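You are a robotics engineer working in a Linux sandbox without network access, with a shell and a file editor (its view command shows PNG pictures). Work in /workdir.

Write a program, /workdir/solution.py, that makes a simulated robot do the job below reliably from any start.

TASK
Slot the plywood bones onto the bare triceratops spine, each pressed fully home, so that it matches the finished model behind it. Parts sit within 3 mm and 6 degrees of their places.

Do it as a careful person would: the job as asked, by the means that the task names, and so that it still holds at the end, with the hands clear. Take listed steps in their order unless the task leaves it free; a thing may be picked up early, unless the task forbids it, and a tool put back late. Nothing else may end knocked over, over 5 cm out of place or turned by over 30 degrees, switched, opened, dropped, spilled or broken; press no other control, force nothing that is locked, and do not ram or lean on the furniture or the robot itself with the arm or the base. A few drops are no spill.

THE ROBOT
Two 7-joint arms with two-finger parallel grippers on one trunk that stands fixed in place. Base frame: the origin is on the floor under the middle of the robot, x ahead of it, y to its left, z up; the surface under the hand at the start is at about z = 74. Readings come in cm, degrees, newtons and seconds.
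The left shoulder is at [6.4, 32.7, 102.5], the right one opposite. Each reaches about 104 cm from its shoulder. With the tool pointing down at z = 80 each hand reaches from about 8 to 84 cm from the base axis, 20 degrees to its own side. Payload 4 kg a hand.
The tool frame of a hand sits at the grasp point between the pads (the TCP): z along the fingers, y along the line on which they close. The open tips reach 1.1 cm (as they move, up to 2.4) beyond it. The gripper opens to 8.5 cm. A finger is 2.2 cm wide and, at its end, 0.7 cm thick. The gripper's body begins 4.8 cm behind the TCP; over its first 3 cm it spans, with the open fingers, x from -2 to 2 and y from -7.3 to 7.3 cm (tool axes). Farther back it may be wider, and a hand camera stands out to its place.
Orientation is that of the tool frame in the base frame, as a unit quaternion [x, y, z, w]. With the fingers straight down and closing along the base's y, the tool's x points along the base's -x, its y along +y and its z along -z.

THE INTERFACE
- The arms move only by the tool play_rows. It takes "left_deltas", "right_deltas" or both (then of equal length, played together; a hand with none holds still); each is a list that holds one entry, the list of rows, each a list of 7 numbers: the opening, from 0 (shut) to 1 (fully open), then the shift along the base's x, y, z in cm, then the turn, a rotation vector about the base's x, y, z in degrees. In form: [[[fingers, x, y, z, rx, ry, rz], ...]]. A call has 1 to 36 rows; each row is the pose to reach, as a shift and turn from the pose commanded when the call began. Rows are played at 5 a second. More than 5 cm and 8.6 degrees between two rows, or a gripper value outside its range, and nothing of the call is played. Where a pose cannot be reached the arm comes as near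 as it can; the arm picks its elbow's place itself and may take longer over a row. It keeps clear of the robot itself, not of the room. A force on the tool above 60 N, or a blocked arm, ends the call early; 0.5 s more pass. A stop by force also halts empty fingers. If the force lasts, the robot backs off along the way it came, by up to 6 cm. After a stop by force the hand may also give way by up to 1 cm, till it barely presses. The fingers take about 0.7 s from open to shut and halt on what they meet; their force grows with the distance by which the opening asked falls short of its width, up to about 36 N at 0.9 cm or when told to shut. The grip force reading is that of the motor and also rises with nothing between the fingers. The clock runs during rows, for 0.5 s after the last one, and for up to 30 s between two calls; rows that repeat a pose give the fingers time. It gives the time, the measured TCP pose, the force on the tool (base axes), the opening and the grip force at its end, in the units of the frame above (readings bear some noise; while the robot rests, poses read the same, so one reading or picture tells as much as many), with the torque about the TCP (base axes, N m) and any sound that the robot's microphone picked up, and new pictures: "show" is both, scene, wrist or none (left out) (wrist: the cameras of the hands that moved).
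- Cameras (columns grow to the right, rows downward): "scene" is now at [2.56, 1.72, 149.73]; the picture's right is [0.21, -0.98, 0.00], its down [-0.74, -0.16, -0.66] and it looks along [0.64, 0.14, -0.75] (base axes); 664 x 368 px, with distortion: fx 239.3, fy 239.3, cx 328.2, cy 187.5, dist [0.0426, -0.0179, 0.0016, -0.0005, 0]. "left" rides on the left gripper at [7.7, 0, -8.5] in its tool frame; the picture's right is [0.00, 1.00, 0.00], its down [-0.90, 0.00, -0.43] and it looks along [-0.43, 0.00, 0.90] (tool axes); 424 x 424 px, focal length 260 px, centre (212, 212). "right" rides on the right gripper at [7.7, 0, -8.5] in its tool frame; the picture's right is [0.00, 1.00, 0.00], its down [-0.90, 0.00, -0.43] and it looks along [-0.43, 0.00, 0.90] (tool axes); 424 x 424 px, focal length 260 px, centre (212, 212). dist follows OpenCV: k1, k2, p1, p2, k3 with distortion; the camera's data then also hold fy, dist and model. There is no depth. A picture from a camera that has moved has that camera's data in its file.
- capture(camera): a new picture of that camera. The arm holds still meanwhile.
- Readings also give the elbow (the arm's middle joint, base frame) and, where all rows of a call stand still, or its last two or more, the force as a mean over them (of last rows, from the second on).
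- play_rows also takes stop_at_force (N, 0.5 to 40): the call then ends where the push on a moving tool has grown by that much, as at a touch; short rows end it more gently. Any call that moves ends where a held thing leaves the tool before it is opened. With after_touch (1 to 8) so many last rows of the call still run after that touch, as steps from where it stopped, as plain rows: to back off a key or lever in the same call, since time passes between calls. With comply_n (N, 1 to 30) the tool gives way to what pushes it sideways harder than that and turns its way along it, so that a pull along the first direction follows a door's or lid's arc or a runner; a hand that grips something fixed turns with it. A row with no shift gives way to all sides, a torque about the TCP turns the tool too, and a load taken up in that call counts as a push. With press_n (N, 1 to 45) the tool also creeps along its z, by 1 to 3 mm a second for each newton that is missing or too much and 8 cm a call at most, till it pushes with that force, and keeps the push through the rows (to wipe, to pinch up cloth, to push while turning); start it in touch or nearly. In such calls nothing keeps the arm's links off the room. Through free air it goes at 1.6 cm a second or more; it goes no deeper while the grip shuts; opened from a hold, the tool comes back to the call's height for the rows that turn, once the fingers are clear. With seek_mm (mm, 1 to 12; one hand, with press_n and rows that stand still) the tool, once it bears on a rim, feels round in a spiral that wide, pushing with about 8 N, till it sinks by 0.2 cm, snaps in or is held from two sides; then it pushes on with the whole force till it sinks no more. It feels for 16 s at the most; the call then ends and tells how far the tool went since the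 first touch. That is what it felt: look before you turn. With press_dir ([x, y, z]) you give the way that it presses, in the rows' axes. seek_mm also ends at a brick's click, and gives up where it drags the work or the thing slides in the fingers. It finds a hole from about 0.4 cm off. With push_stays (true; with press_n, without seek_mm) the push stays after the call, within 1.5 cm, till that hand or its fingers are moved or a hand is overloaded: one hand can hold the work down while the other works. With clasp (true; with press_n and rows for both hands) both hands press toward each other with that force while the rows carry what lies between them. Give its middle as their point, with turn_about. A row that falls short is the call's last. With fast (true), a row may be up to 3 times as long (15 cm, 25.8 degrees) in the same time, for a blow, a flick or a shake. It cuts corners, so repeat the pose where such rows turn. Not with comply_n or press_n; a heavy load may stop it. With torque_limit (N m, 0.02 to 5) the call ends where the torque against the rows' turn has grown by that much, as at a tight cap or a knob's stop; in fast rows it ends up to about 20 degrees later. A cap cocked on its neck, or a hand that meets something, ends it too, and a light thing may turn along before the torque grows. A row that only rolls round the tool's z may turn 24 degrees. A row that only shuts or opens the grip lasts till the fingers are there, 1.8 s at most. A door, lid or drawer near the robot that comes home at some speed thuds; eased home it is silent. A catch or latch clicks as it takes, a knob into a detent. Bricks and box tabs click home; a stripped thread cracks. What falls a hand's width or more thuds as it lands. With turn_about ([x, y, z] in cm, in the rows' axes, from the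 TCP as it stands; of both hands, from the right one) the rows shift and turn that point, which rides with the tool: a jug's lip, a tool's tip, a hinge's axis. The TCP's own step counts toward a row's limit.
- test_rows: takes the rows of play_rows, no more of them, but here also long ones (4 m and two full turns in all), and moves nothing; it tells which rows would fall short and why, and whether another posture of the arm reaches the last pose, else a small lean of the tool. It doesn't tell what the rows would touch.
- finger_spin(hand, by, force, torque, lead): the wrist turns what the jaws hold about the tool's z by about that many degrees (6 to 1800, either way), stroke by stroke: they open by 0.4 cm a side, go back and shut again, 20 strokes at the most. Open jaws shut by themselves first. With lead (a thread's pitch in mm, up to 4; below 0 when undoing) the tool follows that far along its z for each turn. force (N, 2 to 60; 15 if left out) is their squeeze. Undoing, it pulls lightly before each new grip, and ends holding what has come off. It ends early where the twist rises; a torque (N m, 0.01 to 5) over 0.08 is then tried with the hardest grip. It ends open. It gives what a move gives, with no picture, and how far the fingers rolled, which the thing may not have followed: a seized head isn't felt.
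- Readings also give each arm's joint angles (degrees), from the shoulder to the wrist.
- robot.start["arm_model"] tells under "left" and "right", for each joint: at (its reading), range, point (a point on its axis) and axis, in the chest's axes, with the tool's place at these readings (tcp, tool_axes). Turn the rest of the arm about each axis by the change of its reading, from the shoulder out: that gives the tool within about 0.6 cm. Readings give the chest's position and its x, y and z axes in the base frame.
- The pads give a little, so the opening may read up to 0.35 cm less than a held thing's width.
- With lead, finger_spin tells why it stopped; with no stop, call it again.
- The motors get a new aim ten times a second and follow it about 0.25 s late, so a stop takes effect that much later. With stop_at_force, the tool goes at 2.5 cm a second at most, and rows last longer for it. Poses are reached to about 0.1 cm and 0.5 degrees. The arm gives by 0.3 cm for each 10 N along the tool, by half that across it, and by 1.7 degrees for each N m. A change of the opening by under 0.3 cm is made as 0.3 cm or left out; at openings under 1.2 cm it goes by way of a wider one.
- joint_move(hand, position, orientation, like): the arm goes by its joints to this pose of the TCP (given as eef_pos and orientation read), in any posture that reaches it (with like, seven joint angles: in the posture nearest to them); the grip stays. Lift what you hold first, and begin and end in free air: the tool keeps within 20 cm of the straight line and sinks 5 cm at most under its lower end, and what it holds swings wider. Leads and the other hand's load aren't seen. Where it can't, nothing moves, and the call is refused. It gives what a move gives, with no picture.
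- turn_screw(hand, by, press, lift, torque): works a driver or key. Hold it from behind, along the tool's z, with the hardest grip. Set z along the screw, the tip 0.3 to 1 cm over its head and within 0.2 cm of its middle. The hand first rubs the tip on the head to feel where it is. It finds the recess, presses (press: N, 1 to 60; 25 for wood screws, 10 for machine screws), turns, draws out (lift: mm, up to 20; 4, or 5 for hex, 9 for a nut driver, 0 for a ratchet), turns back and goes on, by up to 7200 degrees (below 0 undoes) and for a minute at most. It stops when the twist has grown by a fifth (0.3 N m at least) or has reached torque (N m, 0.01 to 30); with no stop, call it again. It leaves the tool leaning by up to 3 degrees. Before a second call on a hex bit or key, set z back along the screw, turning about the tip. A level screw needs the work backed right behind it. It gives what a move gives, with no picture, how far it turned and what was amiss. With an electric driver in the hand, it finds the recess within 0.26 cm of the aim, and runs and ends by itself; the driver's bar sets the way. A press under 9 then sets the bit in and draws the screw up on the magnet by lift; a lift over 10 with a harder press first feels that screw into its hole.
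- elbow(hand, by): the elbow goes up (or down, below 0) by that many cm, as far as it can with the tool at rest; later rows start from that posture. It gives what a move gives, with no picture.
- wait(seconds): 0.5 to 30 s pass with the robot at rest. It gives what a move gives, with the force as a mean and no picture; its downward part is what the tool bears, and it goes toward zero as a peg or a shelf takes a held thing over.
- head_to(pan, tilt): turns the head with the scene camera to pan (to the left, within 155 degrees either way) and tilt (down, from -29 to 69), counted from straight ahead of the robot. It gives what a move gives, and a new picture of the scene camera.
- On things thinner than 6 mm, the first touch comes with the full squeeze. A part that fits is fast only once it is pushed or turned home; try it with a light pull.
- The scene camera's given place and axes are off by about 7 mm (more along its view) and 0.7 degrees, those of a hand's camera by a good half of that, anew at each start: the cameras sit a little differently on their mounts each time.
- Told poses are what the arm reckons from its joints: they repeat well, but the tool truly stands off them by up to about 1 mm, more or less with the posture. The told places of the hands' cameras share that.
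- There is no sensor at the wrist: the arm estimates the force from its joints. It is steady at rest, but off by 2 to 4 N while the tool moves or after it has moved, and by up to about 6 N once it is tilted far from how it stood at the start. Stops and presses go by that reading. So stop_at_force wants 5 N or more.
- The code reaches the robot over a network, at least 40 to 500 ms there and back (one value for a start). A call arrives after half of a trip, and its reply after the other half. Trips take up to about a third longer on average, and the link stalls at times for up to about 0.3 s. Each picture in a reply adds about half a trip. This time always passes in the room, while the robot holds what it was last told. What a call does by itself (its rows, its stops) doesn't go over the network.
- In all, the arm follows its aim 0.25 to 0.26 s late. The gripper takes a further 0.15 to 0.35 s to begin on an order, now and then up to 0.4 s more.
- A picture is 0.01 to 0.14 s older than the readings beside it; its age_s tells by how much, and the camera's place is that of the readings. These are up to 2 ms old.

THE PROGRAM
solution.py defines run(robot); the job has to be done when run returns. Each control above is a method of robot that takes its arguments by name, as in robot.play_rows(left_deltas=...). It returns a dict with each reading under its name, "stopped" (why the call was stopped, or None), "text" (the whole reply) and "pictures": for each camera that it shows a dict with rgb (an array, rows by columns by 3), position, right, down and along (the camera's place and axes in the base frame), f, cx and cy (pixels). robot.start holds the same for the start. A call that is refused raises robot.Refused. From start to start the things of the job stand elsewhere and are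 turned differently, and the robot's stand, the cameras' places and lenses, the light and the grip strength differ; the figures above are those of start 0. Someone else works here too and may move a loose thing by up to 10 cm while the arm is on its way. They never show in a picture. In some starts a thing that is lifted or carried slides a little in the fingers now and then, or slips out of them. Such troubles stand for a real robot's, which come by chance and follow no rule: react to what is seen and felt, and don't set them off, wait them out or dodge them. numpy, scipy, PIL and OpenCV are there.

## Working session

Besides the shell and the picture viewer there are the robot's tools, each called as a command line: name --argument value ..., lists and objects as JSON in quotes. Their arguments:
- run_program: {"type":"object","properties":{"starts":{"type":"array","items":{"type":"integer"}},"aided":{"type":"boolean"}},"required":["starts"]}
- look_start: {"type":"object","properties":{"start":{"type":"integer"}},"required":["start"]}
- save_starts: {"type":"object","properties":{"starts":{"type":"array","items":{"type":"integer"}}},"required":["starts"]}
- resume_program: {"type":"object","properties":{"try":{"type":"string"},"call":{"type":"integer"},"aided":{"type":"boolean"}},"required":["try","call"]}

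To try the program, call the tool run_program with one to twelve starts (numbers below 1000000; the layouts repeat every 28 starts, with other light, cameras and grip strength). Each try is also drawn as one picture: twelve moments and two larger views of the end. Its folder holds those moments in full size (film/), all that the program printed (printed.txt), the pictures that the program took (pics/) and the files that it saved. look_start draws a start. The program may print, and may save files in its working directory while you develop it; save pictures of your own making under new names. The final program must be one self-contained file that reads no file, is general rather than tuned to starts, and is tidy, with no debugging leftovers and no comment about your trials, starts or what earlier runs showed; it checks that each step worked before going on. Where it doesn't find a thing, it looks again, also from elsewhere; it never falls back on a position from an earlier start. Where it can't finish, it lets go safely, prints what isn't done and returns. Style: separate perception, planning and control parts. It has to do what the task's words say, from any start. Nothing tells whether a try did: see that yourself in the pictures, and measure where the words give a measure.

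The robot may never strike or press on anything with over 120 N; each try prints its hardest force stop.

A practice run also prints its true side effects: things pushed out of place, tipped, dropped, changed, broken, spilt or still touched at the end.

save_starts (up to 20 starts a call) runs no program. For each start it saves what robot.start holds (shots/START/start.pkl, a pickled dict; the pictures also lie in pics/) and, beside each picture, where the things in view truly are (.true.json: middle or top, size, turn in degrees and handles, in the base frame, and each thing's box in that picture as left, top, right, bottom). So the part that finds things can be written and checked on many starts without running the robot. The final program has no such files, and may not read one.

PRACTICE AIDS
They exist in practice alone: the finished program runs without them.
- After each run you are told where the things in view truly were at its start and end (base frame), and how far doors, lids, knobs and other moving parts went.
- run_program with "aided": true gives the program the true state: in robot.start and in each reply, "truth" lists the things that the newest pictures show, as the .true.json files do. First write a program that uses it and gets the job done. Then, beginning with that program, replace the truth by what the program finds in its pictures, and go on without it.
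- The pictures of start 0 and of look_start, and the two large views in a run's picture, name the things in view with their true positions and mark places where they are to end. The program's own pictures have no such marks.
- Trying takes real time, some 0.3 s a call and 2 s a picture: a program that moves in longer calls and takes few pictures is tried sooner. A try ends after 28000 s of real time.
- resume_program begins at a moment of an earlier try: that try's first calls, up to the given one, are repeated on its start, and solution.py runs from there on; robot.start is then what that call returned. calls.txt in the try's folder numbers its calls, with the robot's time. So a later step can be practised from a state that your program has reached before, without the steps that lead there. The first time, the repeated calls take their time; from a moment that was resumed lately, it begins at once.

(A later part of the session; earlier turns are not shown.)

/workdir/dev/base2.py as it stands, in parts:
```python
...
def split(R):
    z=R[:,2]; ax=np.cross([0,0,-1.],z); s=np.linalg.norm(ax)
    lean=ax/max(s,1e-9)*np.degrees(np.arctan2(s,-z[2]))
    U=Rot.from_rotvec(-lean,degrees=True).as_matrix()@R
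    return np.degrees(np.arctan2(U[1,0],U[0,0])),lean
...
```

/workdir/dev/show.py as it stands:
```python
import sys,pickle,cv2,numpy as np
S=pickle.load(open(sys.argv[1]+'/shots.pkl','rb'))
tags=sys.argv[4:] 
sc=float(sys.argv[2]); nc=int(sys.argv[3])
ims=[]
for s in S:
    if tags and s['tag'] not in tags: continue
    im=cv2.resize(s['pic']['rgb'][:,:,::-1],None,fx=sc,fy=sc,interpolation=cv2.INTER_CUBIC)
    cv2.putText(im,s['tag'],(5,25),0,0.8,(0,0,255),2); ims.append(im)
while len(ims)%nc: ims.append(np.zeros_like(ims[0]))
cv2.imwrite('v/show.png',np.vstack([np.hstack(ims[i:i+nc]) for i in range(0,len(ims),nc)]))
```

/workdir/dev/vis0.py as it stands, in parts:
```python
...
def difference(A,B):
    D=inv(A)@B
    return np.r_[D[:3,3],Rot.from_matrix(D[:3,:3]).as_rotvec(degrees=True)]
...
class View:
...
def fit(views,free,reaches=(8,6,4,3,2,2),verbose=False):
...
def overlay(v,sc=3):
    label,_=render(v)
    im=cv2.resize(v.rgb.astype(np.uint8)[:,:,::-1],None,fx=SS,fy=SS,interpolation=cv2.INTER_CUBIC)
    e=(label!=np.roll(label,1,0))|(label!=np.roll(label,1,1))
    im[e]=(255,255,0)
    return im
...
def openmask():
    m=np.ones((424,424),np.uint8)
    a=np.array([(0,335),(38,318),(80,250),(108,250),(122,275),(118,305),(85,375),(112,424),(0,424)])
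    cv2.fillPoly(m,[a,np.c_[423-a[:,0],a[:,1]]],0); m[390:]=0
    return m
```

View /workdir/start0/pics/000_scene.png

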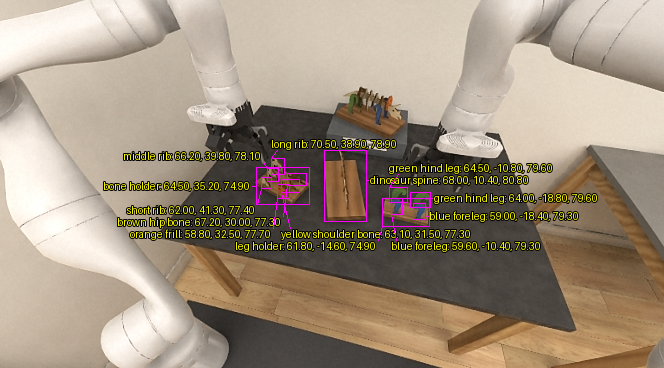

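```bash
cd /workdir; ls shots/9 shots/9/pics; python3 -c "
import json
d=json.load(open('shots/9/pics/000_scene.true.json'))
for t in d['things']: print(t)
print({k:v for k,v in d.items() if k!='things'})
import pickle
s=pickle.load(open('shots/9/start.pkl','rb'))
print(s.keys()); print(s['arm_model'])
print({k:v for k,v in s['pictures']['scene'].items() if k!='rgb'})
"; ls runs/006_start12; cat runs/006_start12/printed.txt | tail -50
```

```text
shots/9:
pics
start.pkl

shots/9/pics:
000_left.json
000_left.png
000_left.true.json
000_right.json
000_right.png
000_right.true.json
000_scene.json
000_scene.png
000_scene.true.json
{'name': 'dinosaur spine', 'centre': [70.9, 2.1, 80.8], 'size': [31.1, 14.0, 13.6], 'yaw': -94.0, 'tilt': 0, 'foot_top_z': [74.0, 87.6], 'box': [309, 164, 390, 209]}
{'name': 'middle rib', 'centre': [56.2, 35.5, 78.1], 'size': [0.6, 5.3, 6.9], 'yaw': -169.0, 'tilt': 0, 'foot_top_z': [74.7, 81.6], 'box': [248, 196, 264, 207]}
{'name': 'long rib', 'centre': [60.4, 37.0, 78.9], 'size': [0.6, 5.9, 8.5], 'yaw': -169.0, 'tilt': 0, 'foot_top_z': [74.7, 83.2], 'box': [246, 183, 264, 198]}
{'name': 'short rib', 'centre': [51.9, 34.7, 77.4], 'size': [0.6, 4.5, 5.5], 'yaw': -169.0, 'tilt': 0, 'foot_top_z': [74.7, 80.2], 'box': [248, 208, 261, 217]}
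{'name': 'brown hip bone', 'centre': [62.1, 27.7, 77.3], 'size': [0.6, 9.0, 5.3], 'yaw': -169.0, 'tilt': 0, 'foot_top_z': [74.7, 80.0], 'box': [269, 188, 293, 197]}
{'name': 'green hind leg', 'centre': [71.3, -23.2, 79.6], 'size': [4.8, 0.6, 9.8], 'yaw': -62.0, 'tilt': 0, 'foot_top_z': [74.7, 84.5], 'box': [407, 178, 422, 195]}
{'name': 'green hind leg', 'centre': [75.1, -30.3, 79.6], 'size': [4.8, 0.6, 9.8], 'yaw': -62.0, 'tilt': 0, 'foot_top_z': [74.7, 84.5]}
{'name': 'yellow shoulder bone', 'centre': [57.8, 26.9, 77.3], 'size': [0.6, 9.0, 5.3], 'yaw': -169.0, 'tilt': 0, 'foot_top_z': [74.7, 80.0], 'box': [268, 197, 292, 206]}
{'name': 'blue foreleg', 'centre': [66.9, -25.6, 79.3], 'size': [4.6, 0.6, 9.2], 'yaw': -62.0, 'tilt': 0, 'foot_top_z': [74.7, 83.9], 'box': [417, 188, 427, 203]}
{'name': 'blue foreleg', 'centre': [70.7, -32.6, 79.3], 'size': [4.6, 0.6, 9.2], 'yaw': -62.0, 'tilt': 0, 'foot_top_z': [74.7, 83.9], 'box': [436, 182, 446, 197]}
{'name': 'orange frill', 'centre': [53.6, 25.6, 77.7], 'size': [0.6, 6.0, 6.1], 'yaw': -169.0, 'tilt': 0, 'foot_top_z': [74.7, 80.8], 'box': [272, 205, 288, 216]}
{'name': 'bone holder', 'centre': [57.1, 30.8, 74.9], 'size': [19.0, 11.6, 1.8], 'yaw': -79.0, 'tilt': 0, 'foot_top_z': [74.0, 75.8], 'box': [241, 193, 296, 222]}
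{'time_s': 0.0}
dict_keys(['stopped', 'text', 't', 'left_eef_pos', 'left_orientation', 'left_contact_force', 'left_ft_torque', 'left_finger_gap', 'left_grasp_force', 'left_joint angles', 'left_elbow', 'right_eef_pos', 'right_orientation', 'right_contact_force', 'right_ft_torque', 'right_finger_gap', 'right_grasp_force', 'right_joint angles', 'right_elbow', 'chest position', 'chest axes', 'head pan, tilt', 'pictures', 'arm_model'])
{'left': {'at': [2.15, 10.92, -23.17, 85.72, 4.31, 84.15, 154.54], 'range': [[-175.0, 175.0], [-126.0, 126.0], [-175.0, 175.0], [2.0, 145.0], [-175.0, 175.0], [-117.0, 117.0], [-175.0, 175.0]], 'point': [[6.0, 33.0, -12.84], [6.02, 33.54, 0.0], [10.03, 34.02, 20.66], [13.74, 33.3, 41.36], [32.21, 23.83, 39.32], [41.73, 19.3, 38.25], [41.74, 19.28, 21.51]], 'axis': [[0.0, 0.0, -1.0], [0.0376, 0.9993, 0.0], [0.1894, -0.0071, 0.9819], [0.4206, 0.9042, -0.0746], [0.8989, -0.4264, -0.1004], [0.4286, 0.9035, 0.0003], [0.0014, -0.0004, -1.0]], 'slides': [False, False, False, False, False, False, False], 'tcp': [41.76, 19.27, 7.3], 'tool_axes': [[-1.0, -0.0014, -0.0014], [-0.0014, 1.0, -0.0004], [0.0014, -0.0004, -1.0]]}, 'right': {'at': [11.94, 19.41, -25.0, 76.12, 8.09, 86.14, 143.76], 'range': [[-175.0, 175.0], [-126.0, 126.0], [-175.0, 175.0], [2.0, 145.0], [-175.0, 175.0], [-117.0, 117.0], [-175.0, 175.0]], 'point': [[6.0, -33.0, -12.84], [6.11, -33.53, 0.0], [13.08, -32.7, 19.84], [19.56, -30.74, 39.77], [35.97, -17.94, 38.49], [44.48, -11.68, 37.79], [44.49, -11.66, 21.04]], 'axis': [[0.0, 0.0, 1.0], [-0.2069, 0.9784, 0.0], [-0.3251, -0.0688, -0.9432], [-0.5775, 0.8042, 0.1405], [-0.805, -0.5896, 0.0661], [-0.5909, 0.8067, 0.0], [-0.0009, -0.0007, 1.0]], 'slides': [False, False, False, False, False, False, False], 'tcp': [44.5, -11.65, 6.84], 'tool_axes':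 [[-1.0, 0.0004, -0.0009], [0.0004, 1.0, 0.0007], [0.0009, 0.0007, -1.0]]}}
{'position': array([  2.82,   1.18, 149.97]), 'right': array([ 0.1381, -0.9904,  0.    ]), 'down': array([-0.7271, -0.1014, -0.6791]), 'along': array([ 0.6726,  0.0938, -0.7341]), 'f': 250.0, 'cx': 328.2, 'cy': 187.5, 'fy': 250.0, 'dist': array([ 0.0426, -0.0179,  0.0016, -0.0005,  0.    ]), 'model': 'radial', 'age_s': 0.039}
calls.txt
film
film.png
pics
printed.txt
shots.pkl
solution.py
 down left t 202.6 [51.8, 2.79, 91.09] F [-1.6, -0.6, -0.9] gap 0.6 29.6 [23, 41, -19, 75, 14, 67, 2]  []
 down left t 204.1 [51.78, 2.77, 90.78] F [-1.4, -0.7, -1.5] gap 0.6 29.1 [23, 41, -19, 75, 14, 66, 2]  []
 down left t 205.6 [51.8, 2.78, 90.65] F [-2.5, 0.2, 1.4] gap 0.6 29.5 [23, 41, -19, 75, 14, 66, 2]  []
 down left t 207.0 [51.81, 2.77, 90.22] F [-1.8, -0.2, 0.5] gap 0.6 29.6 [23, 41, -19, 76, 14, 66, 2]  []
 down left t 208.4 [51.8, 2.79, 89.98] F [-2.0, 0.0, 2.0] gap 0.6 29.5 [23, 42, -19, 76, 14, 65, 2]  []
 down left t 209.9 [51.8, 2.79, 89.97] F [-3.0, 0.8, 6.1] gap 0.6 29.2 [23, 42, -19, 76, 14, 65, 2]  []
 down left t 211.4 [51.8, 2.79, 89.97] F [-4.2, 1.9, 10.8] gap 0.6 29.3 [23, 42, -19, 76, 14, 65, 2]  []
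 down left t 212.8 [51.77, 2.78, 89.85] F [-6.1, 3.2, 14.2] gap 0.6 29.6 [23, 42, -19, 76, 14, 65, 2]  ['heard: snap']
 down left t 214.2 [51.77, 2.78, 89.84] F [-7.3, 4.0, 19.0] gap 0.6 29.5 [23, 42, -19, 76, 14, 65, 2]  []
open left t 216.8 [51.77, 2.79, 89.84] F [0.9, 0.9, 1.1] gap 1.47 0.1 [23, 41, -19, 76, 14, 65, 2]  []
[('dinosaur spine', [51.2, 2.2, 80.8], -135.0, 0), ('long rib', [51.7, 2.8, 84.6], -135.0, 0)]
at short rib left t 226.2 [41.85, 40.61, 81.12] F [1.1, 0.1, 0.6] gap 2.01 0.1 [-23, 31, -15, 120, 15, 32, 66]  []
grip left t 228.1 [41.84, 40.61, 81.1] F [1.1, 0.0, 0.8] gap 0.6 29.3 [-23, 31, -15, 120, 15, 32, 66]  []
lift left t 230.1 [41.85, 40.61, 83.13] F [1.2, -0.5, -0.6] gap 0.6 30.5 [-24, 28, -16, 119, 13, 35, 67]  []
show left t 235.8 [41.99, 8.09, 102.98] F [0.6, -0.1, 0.2] gap 0.6 29.4 [39, 19, 6, 87, -2, 74, -32]  []
hover left t 245.0 [49.82, 0.78, 92.47] F [0.3, 0.1, 1.1] gap 0.6 29.9 [35, 37, -2, 76, 1, 66, 8]  []
aim [49.8   0.8  89.57]
 down left t 246.9 [49.78, 0.81, 92.1] F [0.7, 0.0, 0.6] gap 0.6 29.7 [35, 38, -2, 76, 1, 66, 8]  []
 down left t 248.4 [49.79, 0.79, 91.87] F [0.1, -0.4, 0.4] gap 0.6 29.5 [35, 38, -2, 77, 1, 66, 8]  []
 down left t 249.8 [49.8, 0.78, 91.51] F [-0.6, -1.0, 0.3] gap 0.6 29.8 [35, 38, -2, 77, 1, 65, 8]  []
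 down left t 251.3 [49.72, 0.77, 91.22] F [0.2, 0.1, -0.2] gap 0.6 29.4 [35, 38, -2, 77, 1, 65, 8]  []
 down left t 252.7 [49.74, 0.79, 90.9] F [0.4, 0.4, 0.7] gap 0.6 29.5 [35, 38, -2, 78, 1, 64, 8]  []
 down left t 254.1 [49.75, 0.78, 90.61] F [1.1, 0.2, 1.4] gap 0.6 29.3 [35, 38, -2, 78, 1, 64, 8]  []
 down left t 255.6 [49.76, 0.77, 90.31] F [0.7, -0.7, 1.8] gap 0.6 29.9 [35, 39, -2, 78, 1, 63, 8]  []
 down left t 257.1 [49.78, 0.76, 90.09] F [0.3, -1.0, 1.0] gap 0.6 29.3 [35, 39, -2, 78, 1, 63, 8]  []
 down left t 258.5 [49.78, 0.76, 89.77] F [1.4, 0.2, 0.6] gap 0.6 29.7 [35, 39, -2, 78, 1, 62, 8]  []
 down left t 260.0 [49.79, 0.8, 89.58] F [1.0, -1.2, 3.1] gap 0.6 29.3 [35, 39, -2, 79, 1, 62, 8]  []
 down left t 261.4 [49.81, 0.77, 89.57] F [0.1, 0.0, 7.4] gap 0.6 29.4 [35, 39, -2, 79, 1, 62, 8]  []
 down left t 262.9 [49.8, 0.77, 89.56] F [-0.2, 1.2, 12.0] gap 0.6 29.3 [35, 39, -2, 79, 1, 62, 8]  []
 down left t 264.3 [49.83, 0.77, 89.45] F [-2.0, 2.2, 16.1] gap 0.6 29.3 [35, 39, -2, 79, 1, 62, 8]  ['heard: snap']
 down left t 265.8 [49.82, 0.77, 89.45] F [-2.1, 3.0, 20.5] gap 0.6 29.8 [35, 39, -2, 79, 1, 62, 8]  []
open left t 268.4 [49.82, 0.78, 89.45] F [1.2, -0.3, 0.6] gap 1.47 0.1 [35, 39, -2, 79, 1, 62, 8]  []
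[('dinosaur spine', [51.2, 2.2, 80.8], -135.0, 0), ('short rib', [49.8, 0.8, 85.8], -135.0, 0)]
at orange frill left t 276.6 [45.24, 31.99, 81.66] F [1.0, -0.1, 1.4] gap 2.01 0.1 [0, 31, -2, 115, 2, 34, 65]  []
grip left t 278.4 [45.3, 32.01, 81.72] F [1.1, 0.0, 1.9] gap 0.6 30.0 [0, 31, -2, 115, 2, 34, 65]  []
lift left t 280.3 [45.29, 31.98, 83.74] F [1.1, -0.6, 1.4] gap 0.6 29.7 [0, 28, -2, 114, 2, 38, 65]  []
show left t 285.3 [41.97, 7.93, 102.86] F [0.4, -0.4, 0.3] gap 0.6 29.9 [32, 19, -3, 87, 1, 74, -36]  []
hover left t 292.9 [45.31, -3.82, 93.08] F [-7.1, 7.5, 8.5] gap 0.6 30.1 [37, 36, -11, 79, 7, 64, -3]  []
aim [45.42 -3.58 90.07]
 down left t 294.9 [45.34, -3.84, 92.9] F [-7.3, 7.1, 9.6] gap 0.6 29.9 [37, 36, -11, 79, 7, 64, -3]  []
 down left t 296.3 [45.37, -3.92, 92.69] F [-7.0, 7.0, 11.1] gap 0.6 30.1 [37, 36, -11, 80, 7, 63, -3]  []
 down left t 297.8 [45.41, -3.98, 92.51] F [-7.1, 6.8, 13.5] gap 0.6 30.3 [36, 36, -11, 80, 7, 62, -3]  []
 down left t 299.2 [45.42, -4.01, 92.45] F [-6.7, 7.4, 17.0] gap 0.6 29.8 [36, 36, -11, 80, 7, 62, -3]  []
 down left t 300.6 [45.43, -4.0, 92.45] F [-8.4, 7.2, 21.3] gap 0.6 29.4 [36, 36, -11, 80, 7, 62, -2]  []
 down left t 302.1 [45.46, -4.03, 92.43] F [-7.8, 8.2, 26.2] gap 0.6 30.0 [36, 36, -11, 80, 7, 62, -3]  []
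 down left t 303.5 [45.53, -4.11, 92.38] F [-8.1, 8.6, 29.9] gap 0.6 30.1 [36, 36, -11, 80, 7, 62, -3]  []
 down left t 304.9 [45.59, -4.15, 92.35] F [-8.3, 9.4, 33.0] gap 0.6 30.2 [36, 36, -11, 80, 7, 61, -3]  []
 down left t 306.4 [45.65, -4.26, 92.28] F [-7.9, 8.5, 36.1] gap 0.6 30.2 [36, 36, -11, 80, 7, 61, -3]  []
open left t 308.7 [45.55, -4.18, 91.52] F [-8.1, 8.3, 24.9] gap 1.47 0.0 [36, 36, -11, 81, 7, 60, -3]  []
[('dinosaur spine', [51.2, 2.2, 80.8], -135.0, 0), ('orange frill', [49.0, -12.7, 75.8], 135.0, 96)]
```

```bash
cd /workdir; python3 -c "
import pickle
for r in ['004_start9','005_start9','006_start12','007_start12']:
    print(r,[s['tag'] for s in pickle.load(open('runs/'+r+'/shots.pkl','rb'))])
"; python3 dev/show.py runs/005_start9 1 4 b0 b3 b6 l0 s0 s2 s4 s6 f0 f1 f2 f3
```

```text
004_start9 ['fm0', 'fm2', 'fm3', 'fm4', 'sp0', 'sp1']
005_start9 ['b0', 'b1', 'b2', 'b3', 'b4', 'b5', 'b6', 'b7', 'b8', 'b11', 'l0', 'l1', 'l2', 'l3', 'l5', 'l6', 'l7', 'l8', 'l9', 's0', 's1', 's2', 's3', 's4', 's5', 's6', 'f0', 'f3', 'f4', 'f5']
006_start12 ['brown hip bone held', 'brown hip bone face', 'brown hip bone own', 'brown hip bone hover', 'brown hip bone in', 'brown hip bone after', 'yellow shoulder bone held', 'yellow shoulder bone face', 'yellow shoulder bone own', 'yellow shoulder bone hover', 'yellow shoulder bone in', 'yellow shoulder bone after', 'middle rib held', 'middle rib face', 'middle rib own', 'middle rib hover', 'middle rib in', 'middle rib after', 'long rib held', 'long rib face', 'long rib own', 'long rib hover', 'long rib in', 'long rib after', 'short rib held', 'short rib face', 'short rib own', 'short rib hover', 'short rib in', 'short rib after', 'orange frill held', 'orange frill face', 'orange frill own', 'orange frill hover', 'orange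 frill in', 'orange frill after']
007_start12 ['blue foreleg held', 'blue foreleg face', 'blue foreleg own', 'gripper a', 'gripper b', 'green hind leg held', 'green hind leg face', 'green hind leg own', 'gripper c', 'gripper d']
```

View /workdir/v/show.png

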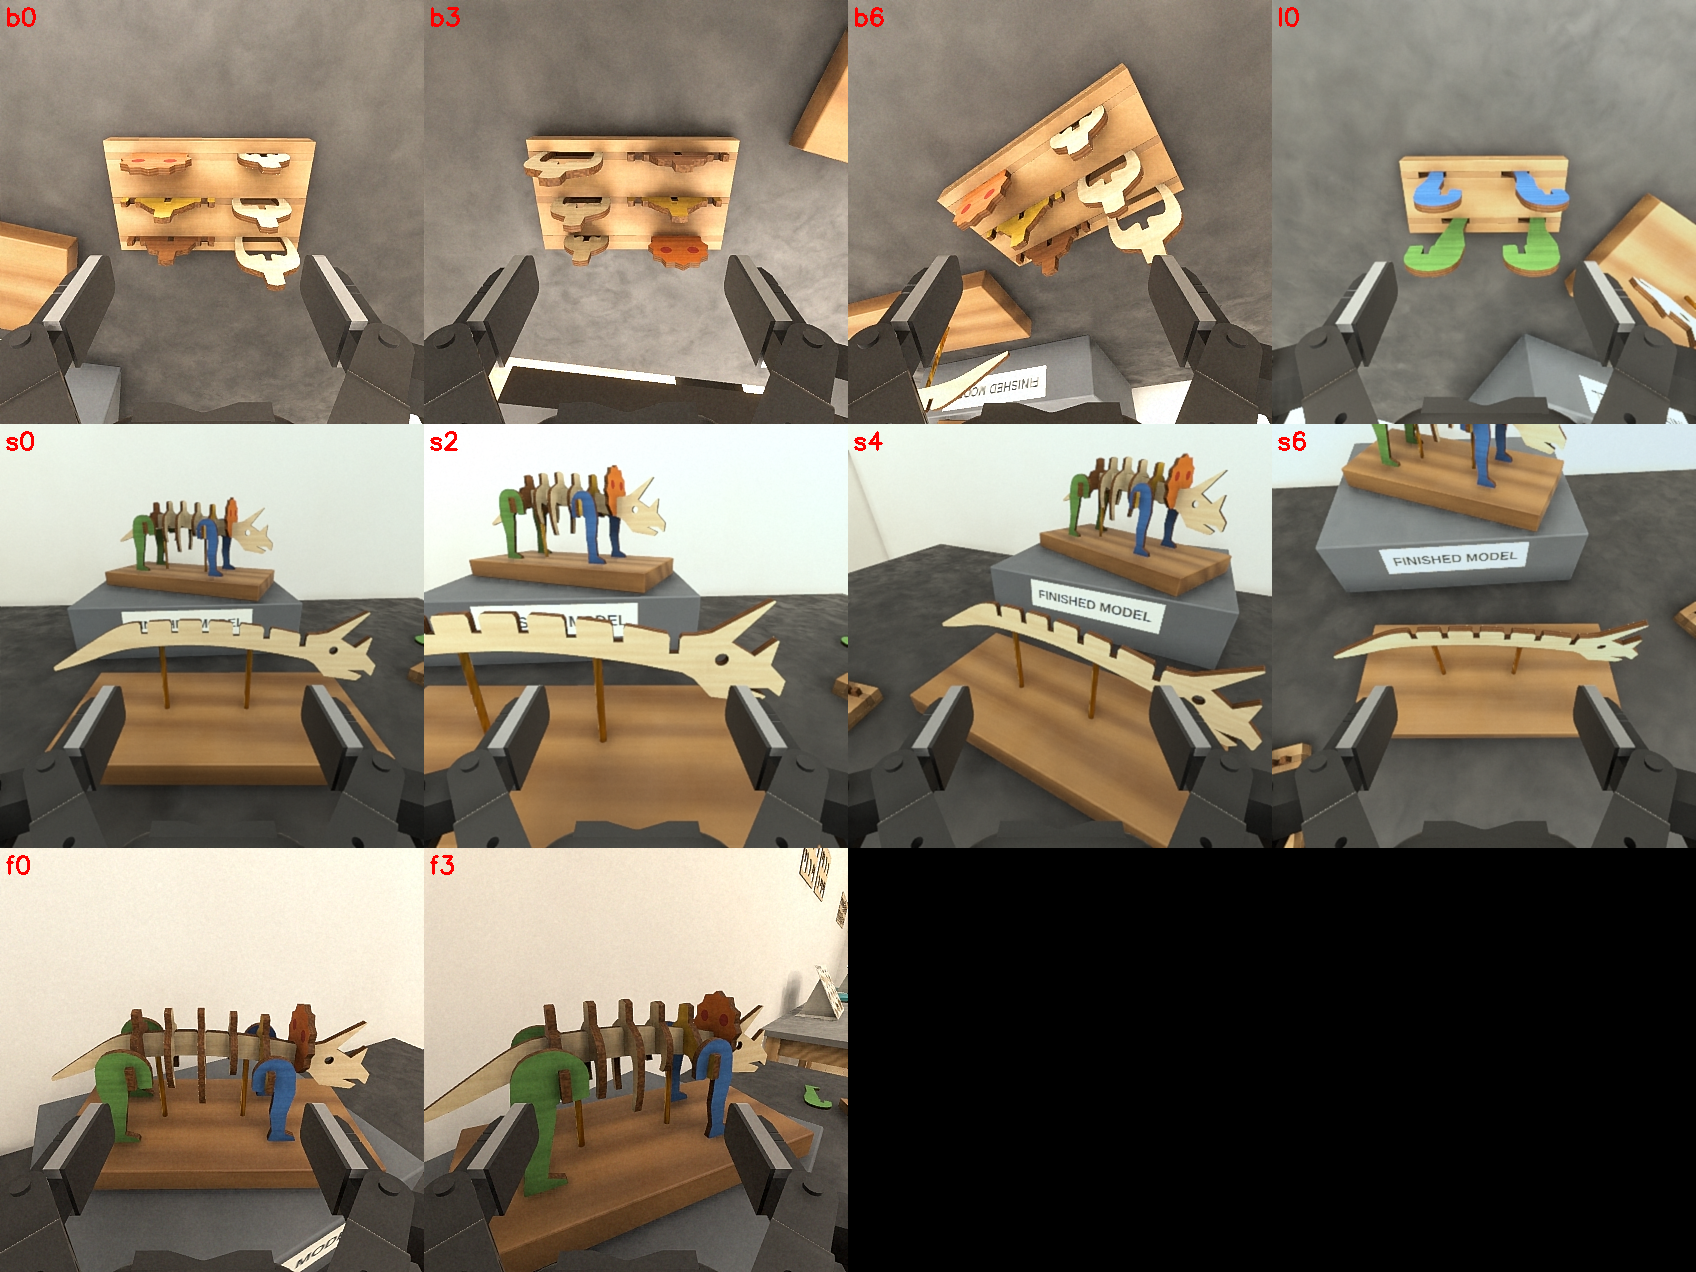

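```bash
cd /workdir; python3 dev/show.py runs/006_start12 1.3 3 "brown hip bone held" "brown hip bone hover" "brown hip bone face" "long rib held" "long rib hover" "long rib own"; cp v/show.png v/a.png; python3 dev/show.py runs/007_start12 1.3 3 "blue foreleg held" "blue foreleg face" "blue foreleg own" "gripper a" "gripper b" "gripper d"
```

```text
(no output)
```

View /workdir/v/a.png

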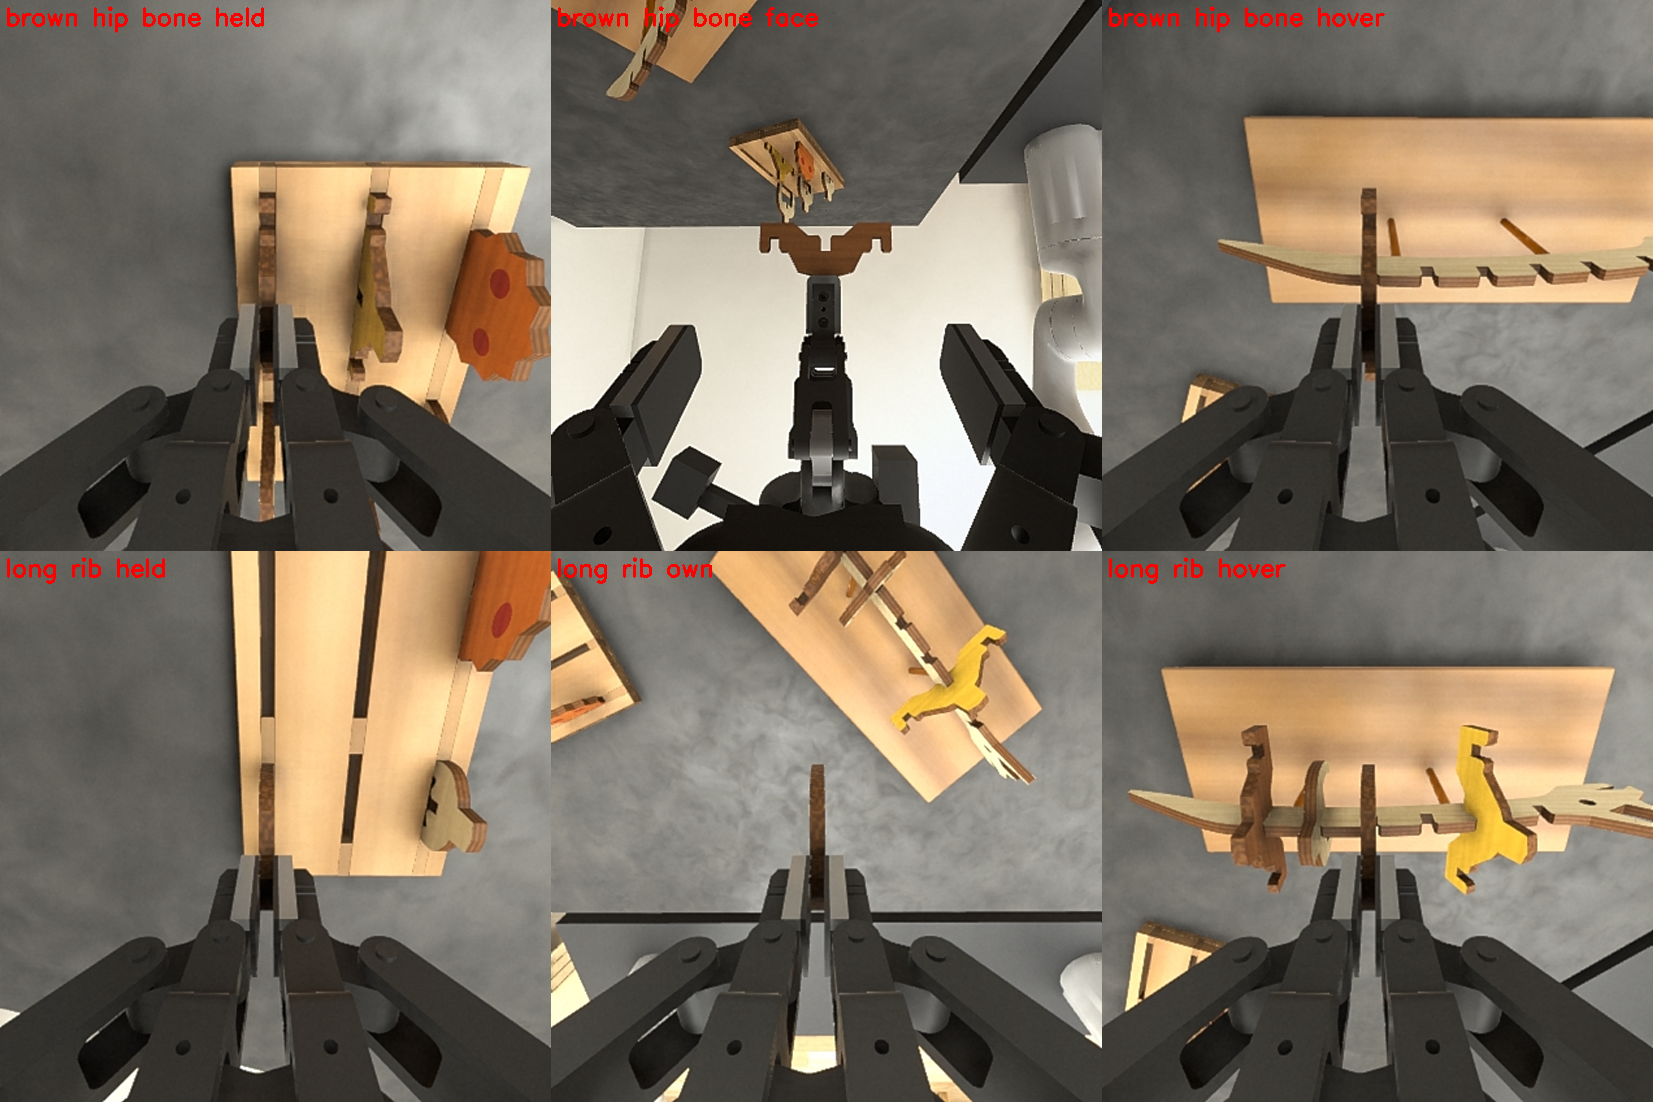

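View /workdir/v/show.png

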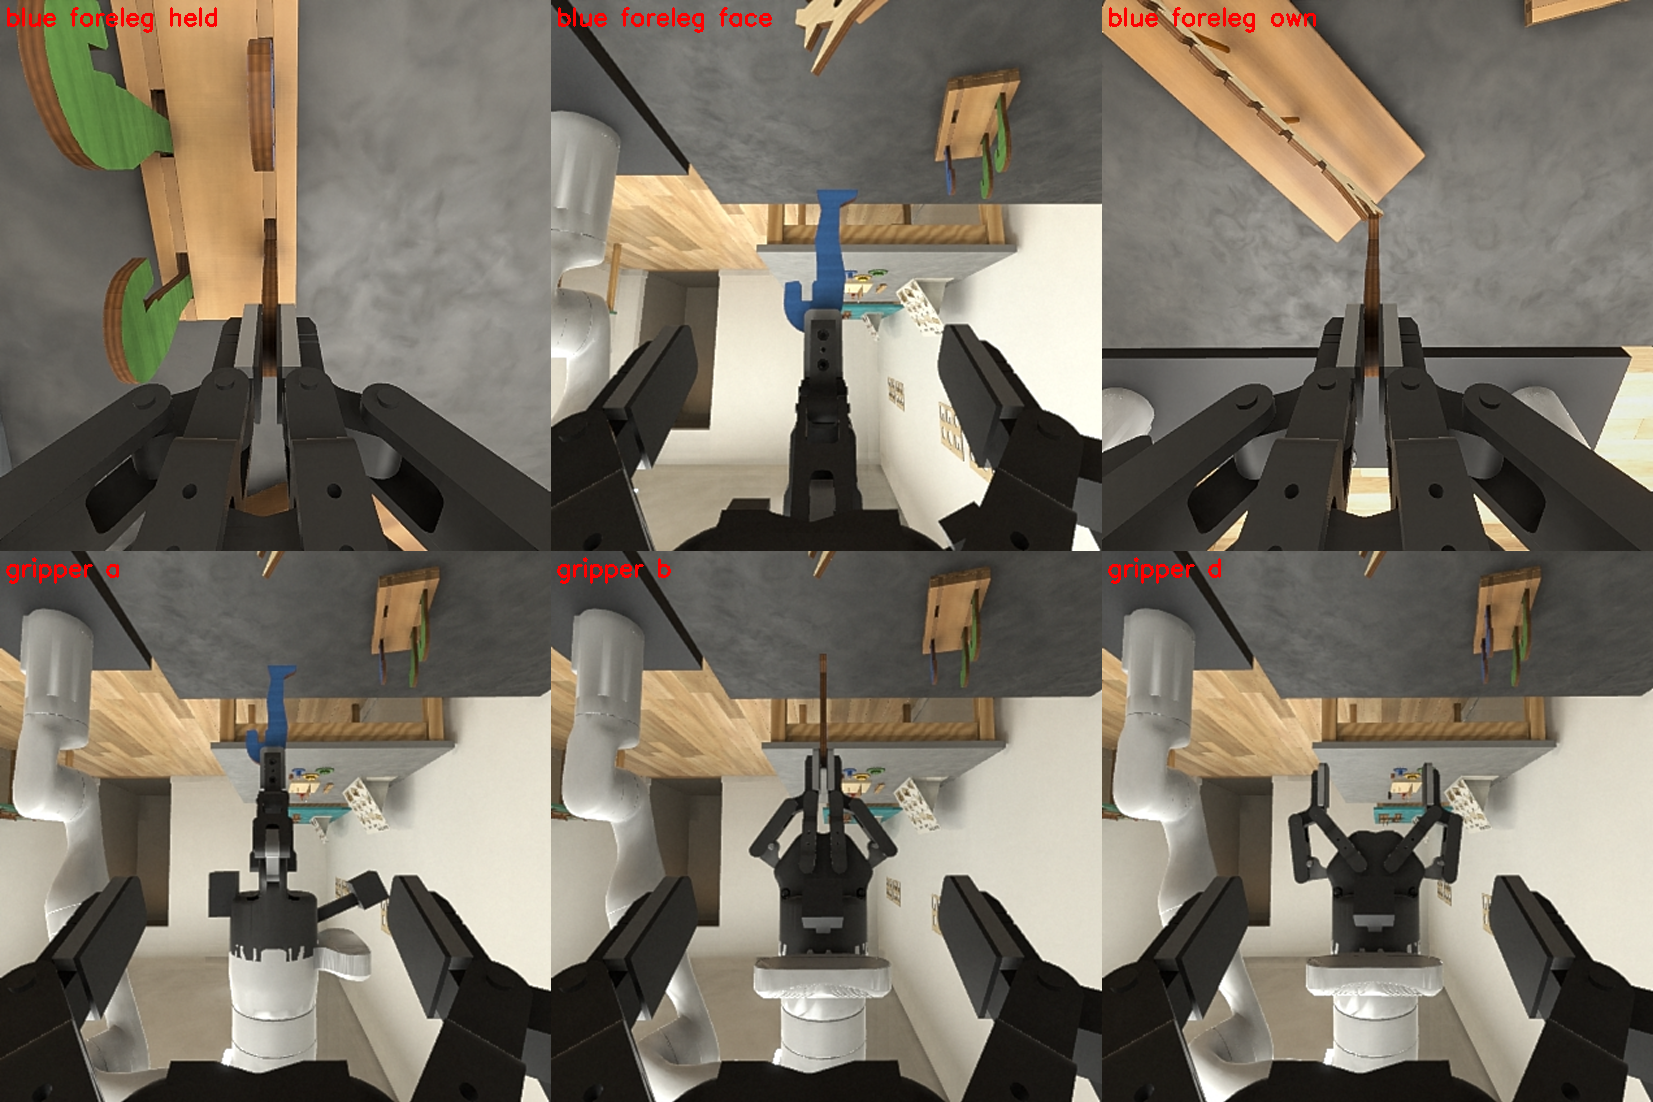

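```bash
mkdir -p /workdir/src; cd /workdir/src
cat > 00_head.py <<'EOF'
"""Slots the plywood bones of a triceratops kit onto its spine, as the finished model shows them.

Lengths are in cm, angles in degrees and forces in newtons. Poses are 4 x 4 matrices.
"""
import itertools

import cv2
import numpy as np
from scipy.spatial import cKDTree
from scipy.spatial.transform import Rotation

HANDS = ("left", "right")
OTHER = {"left": "right", "right": "left"}
UP = np.array([0.0, 0.0, 1.0])


class Trouble(Exception):
    """A step did not work."""
EOF
cat > 10_geometry.py <<'EOF'
# ======================================================================================
# Geometry
# ======================================================================================

def pose(position=(0, 0, 0), axes=None, yaw=0.0):
    result = np.eye(4)
    result[:3, :3] = turn(UP * yaw) if axes is None else axes
    result[:3, 3] = position
    return result


def turn(vector):
    return cv2.Rodrigues(np.radians(np.asarray(vector, float)))[0]


def turn_vector(axes):
    return Rotation.from_matrix(axes).as_rotvec(degrees=True)


def inverse(frame):
    return pose(-frame[:3, :3].T @ frame[:3, 3], frame[:3, :3].T)


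def transform(frame, points):
    return np.asarray(points, float) @ frame[:3, :3].T + frame[:3, 3]


def shifted(frame, shift):
    return pose(frame[:3, 3] + shift, frame[:3, :3])


def turned_about(frame, vector, pivot):
    axes = turn(vector)
    return pose(pivot - axes @ pivot, axes) @ frame


def deviation(a, b):
    """Shift and rotation vector that lead from pose a to pose b, in the axes of a."""
    step = inverse(a) @ b
    return np.r_[step[:3, 3], turn_vector(step[:3, :3])]


def separation(a, b):
    """Distance and angle between two poses."""
    step = deviation(a, b)
    return np.linalg.norm(step[:3]), np.linalg.norm(step[3:])


def unit(vector):
    return vector / max(np.linalg.norm(vector), 1e-9)


def wrapped(angle):
    return (angle + 180) % 360 - 180


def bearing(vector):
    return np.degrees(np.arctan2(vector[1], vector[0]))


class Link:
    """One pose in a chain of poses; a fit may adjust it."""

    def __init__(self, value=None):
        self.pose = np.eye(4) if value is None else np.array(value, float)


def composed(chain):
    result = np.eye(4)
    for link in chain:
        result = result @ link.pose
    return result


class Plate:
    """An outline in the x-z plane with a thickness along y."""

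    def __init__(self, outline, thickness, colour, rim="rim"):
        corners = np.array(outline, float)
        following = np.roll(corners, -1, 0)
        if np.sum(corners[:, 0] * following[:, 1] - corners[:, 1] * following[:, 0]) < 0:
            corners = corners[::-1]
        self.outline, self.thickness, self.colour, self.rim = corners, thickness, colour, rim
        sides = np.roll(corners, -1, 0) - corners
        lengths = np.linalg.norm(sides, axis=1)
        count = len(corners)
        first, second = np.arange(count), (np.arange(count) + 1) % count
        self.points = np.vstack([np.insert(corners, 1, y, 1) for y in (-thickness / 2, thickness / 2)])
        self.quads = np.c_[first, second, second + count, first + count]
        self.normals = np.vstack([np.c_[sides[:, 1], 0 * lengths, -sides[:, 0]] / lengths[:, None],
                                  [0, -1, 0], [0, 1, 0]])
        self.anchors = np.r_[first, 0, count]
        self.low, self.high = self.points.min(0), self.points.max(0)
        self.middle = (self.low + self.high) / 2
        spacing = 0.25 if thickness < 1 else 0.7
        self.border = np.vstack([np.linspace(a, a + side, int(length / spacing) + 1, endpoint=False)
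                                 for a, side, length in zip(corners, sides, lengths)])
        levels = np.linspace(-thickness / 2, thickness / 2, int(thickness / spacing) + 2)
        face = self.inner_points(2 * spacing)
        self.cloud = np.vstack([np.insert(self.border, 1, y, 1) for y in levels]
                               + [np.insert(face, 1, y, 1) for y in levels[[0, -1]]])

    def depth(self, point):
        """How far a point (x, z) lies inside the outline."""
        return cv2.pointPolygonTest(self.outline.astype(np.float32), (float(point[0]), float(point[1])), True)

    def grid(self, spacing, margin=0.0):
        xs, zs = (np.arange(self.low[i] - margin + spacing / 2, self.high[i] + margin, spacing) for i in (0, 2))
        return np.array(list(itertools.product(xs, zs))).reshape(-1, 2)

    def inner_points(self, spacing):
        return np.array([p for p in self.grid(spacing) if self.depth(p) > 0.1]).reshape(-1, 2)


def block(length, width, height, colour):
    return Plate([(-length / 2, 0), (length / 2, 0), (length / 2, height), (-length / 2, height)],
                 width, colour, colour)


def mirrored(half):
    """A whole outline from the half that runs from the middle line back to it."""
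    return half + [(-x, z) for x, z in half[-2:0:-1]]
EOF
cat > 20_kit.py <<'EOF'
# ======================================================================================
# The kit: shapes of its pieces, how they stand in their holders and how they join
# ======================================================================================

TABLE_HEIGHT = 74.0
PLINTH_HEIGHT = 9.0
PLY = 0.6
HOLDER_FLOOR = 0.7


def bone(slot_top, flank, top):
    """A symmetric bone: the slot at its middle, one flank, and the tab on top."""
    mouth = slot_top - 1.05
    slot = [(0, slot_top), (0.31, slot_top), (0.31, mouth + 0.28), (0.47, mouth)]
    return mirrored(slot + flank + [(0.85, top - 1.55), (0.72, top - 0.2), (0, top)])


GIRDLE = [(1.25, 0.92), (2.2, 0), (4.5, 0), (4.5, 1.85), (4.35, 2.05), (3.97, 2.05), (3.82, 1.8), (3.82, 1.07),
          (3.18, 1.07), (3.18, 1.8), (3.03, 2.05), (2.52, 2.05)]
SHAPES = {
    "hip bone": Plate(bone(2.0, GIRDLE + [(1.85, 3.45)], 5.3), PLY, "brown"),
    "shoulder bone": Plate(bone(2.0, GIRDLE + [(1.25, 3.45)], 5.3), PLY, "yellow"),
    "short rib": Plate(bone(2.2, [(0.85, 1.25), (1.15, 1.42), (1.35, 1.35), (1.42, 0.9), (1.3, 0.45), (1.13, 0.2),
                                  (1.25, 0), (1.65, 0), (2.0, 0.5), (2.23, 1.3), (2.23, 2.2), (2.0, 2.95),
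                                  (1.55, 3.5)], 5.5), PLY, "pale"),
    "middle rib": Plate(bone(3.6, [(0.9, 2.68), (1.45, 2.82), (1.72, 2.65), (1.82, 2.0), (1.75, 1.0), (1.52, 0.2),
                                   (1.65, 0), (2.05, 0), (2.35, 0.7), (2.6, 1.7), (2.65, 2.7), (2.6, 3.5),
                                   (2.35, 4.2), (1.9, 4.75)], 6.9), PLY, "pale"),
    "long rib": Plate(bone(5.22, [(1.0, 4.33), (1.6, 4.45), (1.95, 4.3), (2.1, 3.5), (2.13, 2.0), (2.0, 0.9),
                                  (1.82, 0.2), (1.95, 0), (2.35, 0), (2.65, 0.9), (2.9, 2.2), (2.95, 3.8),
                                  (2.9, 4.9), (2.65, 5.7), (2.1, 6.35)], 8.5), PLY, "pale"),
    "frill": Plate(mirrored([(0, 1.13), (0.31, 1.13), (0.31, 0.28), (0.47, 0), (1.4, 0), (2.6, 1.33), (2.52, 2.2),
                             (2.98, 2.9), (2.5, 3.55), (2.55, 4.5), (1.8, 4.85), (1.5, 5.65), (0.65, 5.6),
                             (0, 6.1)]), PLY, "orange"),
    "foreleg": Plate([(-2.25, 6.12), (-1.42, 6.0), (-1.25, 6.3), (-1.25, 7.2), (-0.61, 7.2), (-0.61, 6.3),
                      (-0.48, 6.03), (-0.32, 6.0), (-0.45, 3.4), (-0.08, 1.45), (-0.38, 0), (2.28, 0), (2.2, 0.48),
                      (1.12, 1.08), (1.07, 3.4), (1.45, 5.8), (1.33, 7.2), (1.1, 8.2), (0.5, 8.9), (-0.3, 9.2),
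                      (-1.2, 9.05), (-1.9, 8.5), (-2.28, 7.6)], PLY, "blue"),
    "hind leg": Plate([(2.38, 6.42), (2.45, 7.8), (2.15, 8.8), (1.45, 9.5), (0.3, 9.8), (-0.8, 9.6), (-1.65, 9.0),
                       (-2.1, 8.0), (-2.33, 6.35), (-2.0, 3.6), (-2.35, 1.2), (-2.5, 0), (0.35, 0), (0.28, 0.42),
                       (-0.9, 0.92), (-0.3, 3.6), (0.28, 6.35), (0.43, 6.38), (0.58, 6.65), (0.58, 7.65),
                       (1.22, 7.65), (1.22, 6.65), (1.38, 6.38)], PLY, "green"),
}
RIBS = ("short rib", "middle rib", "long rib")

# The closed end (x, z) of each piece's own slot, and of the slots that take the pieces.
SLOT_ENDS = {"hip bone": (0, 2.0), "shoulder bone": (0, 2.0), "short rib": (0, 2.2), "middle rib": (0, 3.6),
             "long rib": (0, 5.22), "frill": (0, 1.13), "foreleg": (-0.93, 7.2), "hind leg": (0.9, 7.65)}
SPINE_SLOTS = [(-7.0, 11.5), (-4.2, 11.68), (-1.4, 11.68), (1.4, 11.37), (4.2, 11.07), (7.6, 10.27)]
LEG_SLOT = (3.5, 1.07)
CARRIERS = {"hind leg": ("hip bone", 0), "foreleg": ("shoulder bone", 4)}
JOINT_OVERLAP = 2.3


def spine_outline():
    back = np.array([(-16.22, 7.95), (-12.57, 10.5), (-10.57, 11.75), (-9.07, 12.4), (-7.57, 12.7), (-5.57, 12.85),
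                     (-2.77, 12.92), (-0.07, 12.78), (2.73, 12.42), (5.93, 11.8), (8.13, 11.42)])
    corners = [tuple(p) for p in back if min(abs(p[0] - x) for x, _ in SPINE_SLOTS) > 0.55]
    for x, floor in SPINE_SLOTS:
        for side in (-1, 1):
            top = np.interp(x + side * 0.48, *back.T)
            corners += [(x + side * 0.48, top), (x + side * 0.311, top - 0.3), (x + side * 0.31, floor)]
    head = [(8.13, 11.42), (9.43, 11.58), (10.43, 12.05), (12.88, 13.65), (13.13, 13.5), (11.13, 11.0), (12.58, 10.1),
            (13.73, 11.15), (13.93, 11.05), (13.78, 9.45), (14.98, 8.2), (14.88, 7.05), (13.93, 7.68), (12.43, 7.68),
            (13.88, 7.0), (13.53, 6.5), (10.18, 7.0), (9.03, 8.35), (8.23, 8.85)]
    belly = [(5.43, 9.45), (2.73, 9.95), (-0.07, 10.28), (-2.57, 10.38), (-5.57, 10.27), (-8.07, 10.05),
             (-10.07, 9.65), (-12.57, 8.75), (-16.22, 7.5)]
    return sorted(corners) + head + belly


POST = block(0.5, 0.5, 8.0, "brass")
STAND = [(block(30, 14, 2.0, "wood"), (0, 0, 0)), (Plate(spine_outline(), PLY, "pale"), (0, 0, 0)),
         (POST, (-5.6, 0, 2.0)), (POST, (2.8, 0, 2.0))]
BOARDS = {"spine": STAND, "finished model": STAND,
          "bone holder": [(block(19, 11.6, 1.8, "wood"), (0, 0, 0))],
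          "leg holder": [(block(16, 7.8, 1.8, "wood"), (0, 0, 0))]}
STOCK = {"bone holder": [("hip bone", 4.0, 4.4), ("shoulder bone", 4.0, 0), ("frill", 4.5, -4.4),
                         ("long rib", -5.5, 4.4), ("middle rib", -4.8, 0), ("short rib", -4.8, -4.4)],
         "leg holder": [("hind leg", 4, 2.5), ("hind leg", -4, 2.5), ("foreleg", 4, -2.5), ("foreleg", -4, -2.5)]}


def slot_end(kind):
    x, z = SLOT_ENDS[kind]
    return np.array([x, 0, z], float)


def seat_on_spine(kind, slot):
    """The pose, in the spine's frame, of a bone that is home in that slot."""
    x, floor = SPINE_SLOTS[slot]
    return pose((x, 0, floor), yaw=90) @ pose(-slot_end(kind))


def seat_of_leg(kind, side):
    """The pose, in the spine's frame, of a leg that is home on that side."""
    carrier = seat_on_spine(*CARRIERS[kind])
    return pose(transform(carrier, (side * LEG_SLOT[0], 0, LEG_SLOT[1])) - slot_end(kind))


def bone_seats(ribs):
    kinds = ["hip bone", *ribs, "shoulder bone", "frill"]
    return [(kind, seat_on_spine(kind, slot)) for slot, kind in enumerate(kinds)]


def leg_seats():
    return [(kind, seat_of_leg(kind, side)) for kind in CARRIERS for side in (1, -1)]
EOF
cat > ../dev/load.py <<'EOF'
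import glob,sys,pickle,time
for f in sorted(glob.glob('/workdir/src/[0-8]*.py')):
    exec(compile(open(f).read(),f,'exec'))
np.set_printoptions(suppress=True,linewidth=200,precision=2)
EOF
cd /workdir; cat > dev/t1.py <<'EOF'
exec(open('dev/load.py').read())
import vis0 as V
S={s['tag']:s for s in pickle.load(open('runs/005_start9/shots.pkl','rb'))}
mL,mR=V.Link(np.eye(4)),V.Link(np.eye(4))
def vp(p): return V.Plate(p.outline,p.thickness,'board' if p.colour=='wood' else 'ply')
def group(name,L):
    th=[(vp(p),[L,V.Link(pose(o))]) for p,o in BOARDS[name]]
    parts=[]
    if name in STOCK:
        parts=[(k,V.Link(pose((x,y,.7)))) for k,x,y in STOCK[name]]
    if name=='finished model':
        parts=[(k,V.Link(T)) for k,T in bone_seats(['middle rib','long rib','short rib'])+leg_seats()]
    return th+[(vp(SHAPES[k]),[L,l]) for k,l in parts],parts
bh=V.Link(pose((57.1,30.8,74),yaw=-79)); lh=V.Link(pose((71,-27.9,74),yaw=-62))
sp=V.Link(pose((70.86,1.53,74),yaw=-94)); fm=V.Link(pose((100.2,4.3,83),yaw=-116))
def VV(tags,things):
    o=[]
    for t in tags:
        v=V.View(S[t]['pic'],mL if S[t]['hand']=='left' else mR); v.things=things; v.mask=V.openmask(); v.tag=t; o.append(v)
    return o
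tb,pb=group('bone holder',bh); tl,pl=group('leg holder',lh); ts,_=group('spine',sp); tf,pf=group('finished model',fm)
vb=VV('b0 b1 b2 b3 b4 b5 b6 b7 b8 b11'.split(),tb)
vl=VV('l0 l1 l2 l3 l5'.split(),tl)
for vs,m,h,parts in ((vb,mL,bh,pb),(vl,mR,lh,pl)):
    fr={m:[.4,.4,.4,.5,.5,.5],h:[.3,.3,.05,.02,.02,1]}
    for v in vs: fr[v.link]=[.03]*3+[.05]*3
    V.fit(vs,fr,(12,10,8,6,4,3))
    for k,l in parts: fr[l]=[.2,.1,.1,2,2,2]
    V.fit(vs,fr,(3,3,2,2,2),verbose=True)
    print(V.difference(np.eye(4),m.T).round(3),V.difference(np.eye(4),h.T).round(3))
    for k,l in parts: print(k,V.difference(np.eye(4),l.T).round(3))
vs=VV('s0 s1 s2 s3 s4 s5 s6'.split(),ts)
vf=VV('f0 f3 f4 f5'.split(),tf)
for vv,h,parts in ((vs,sp,[]),(vf,fm,pf)):
    fr={h:[.5,.5,.2,.02,.02,1]}
    for v in vv: fr[v.link]=[.05]*3+[.1]*3
    V.fit(vv,fr,(12,10,8,6,4,3))
    for k,l in parts: fr[l]=[.1,.1,.2,1,1,1]
    t0=[l.T.copy() for k,l in parts]
    V.fit(vv,fr,(3,3,2,2,2),verbose=True)
    print(V.difference(np.eye(4),h.T).round(3))
    for (k,l),t in zip(parts,t0): print(k,V.difference(t,l.T).round(3))
cv2.imwrite('v/o.png',np.vstack([np.hstack([V.overlay(vb[6])[200:900,200:1100],V.overlay(vl[0])[300:1000,200:1100]]),np.hstack([V.overlay(vs[0])[400:1100,100:1200],V.overlay(vf[1])[400:1100,200:900]])]))
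pickle.dump((vb,vl,vs,vf,bh,lh,sp,fm,mL,mR),open('dev/t1.pkl','wb'))
EOF
time PYTHONPATH=dev python3 dev/t1.py
```

```text
Traceback (most recent call last):
  File "/workdir/dev/t1.py", line 1, in <module>
    exec(open('dev/load.py').read())
    ~~~~^^^^^^^^^^^^^^^^^^^^^^^^^^^^
  File "<string>", line 3, in <module>
  File "/workdir/src/00_head.py", line 7, in <module>
    import cv2
ModuleNotFoundError: No module named 'cv2'

real	0m0.052s
user	0m0.037s
sys	0m0.008s
```

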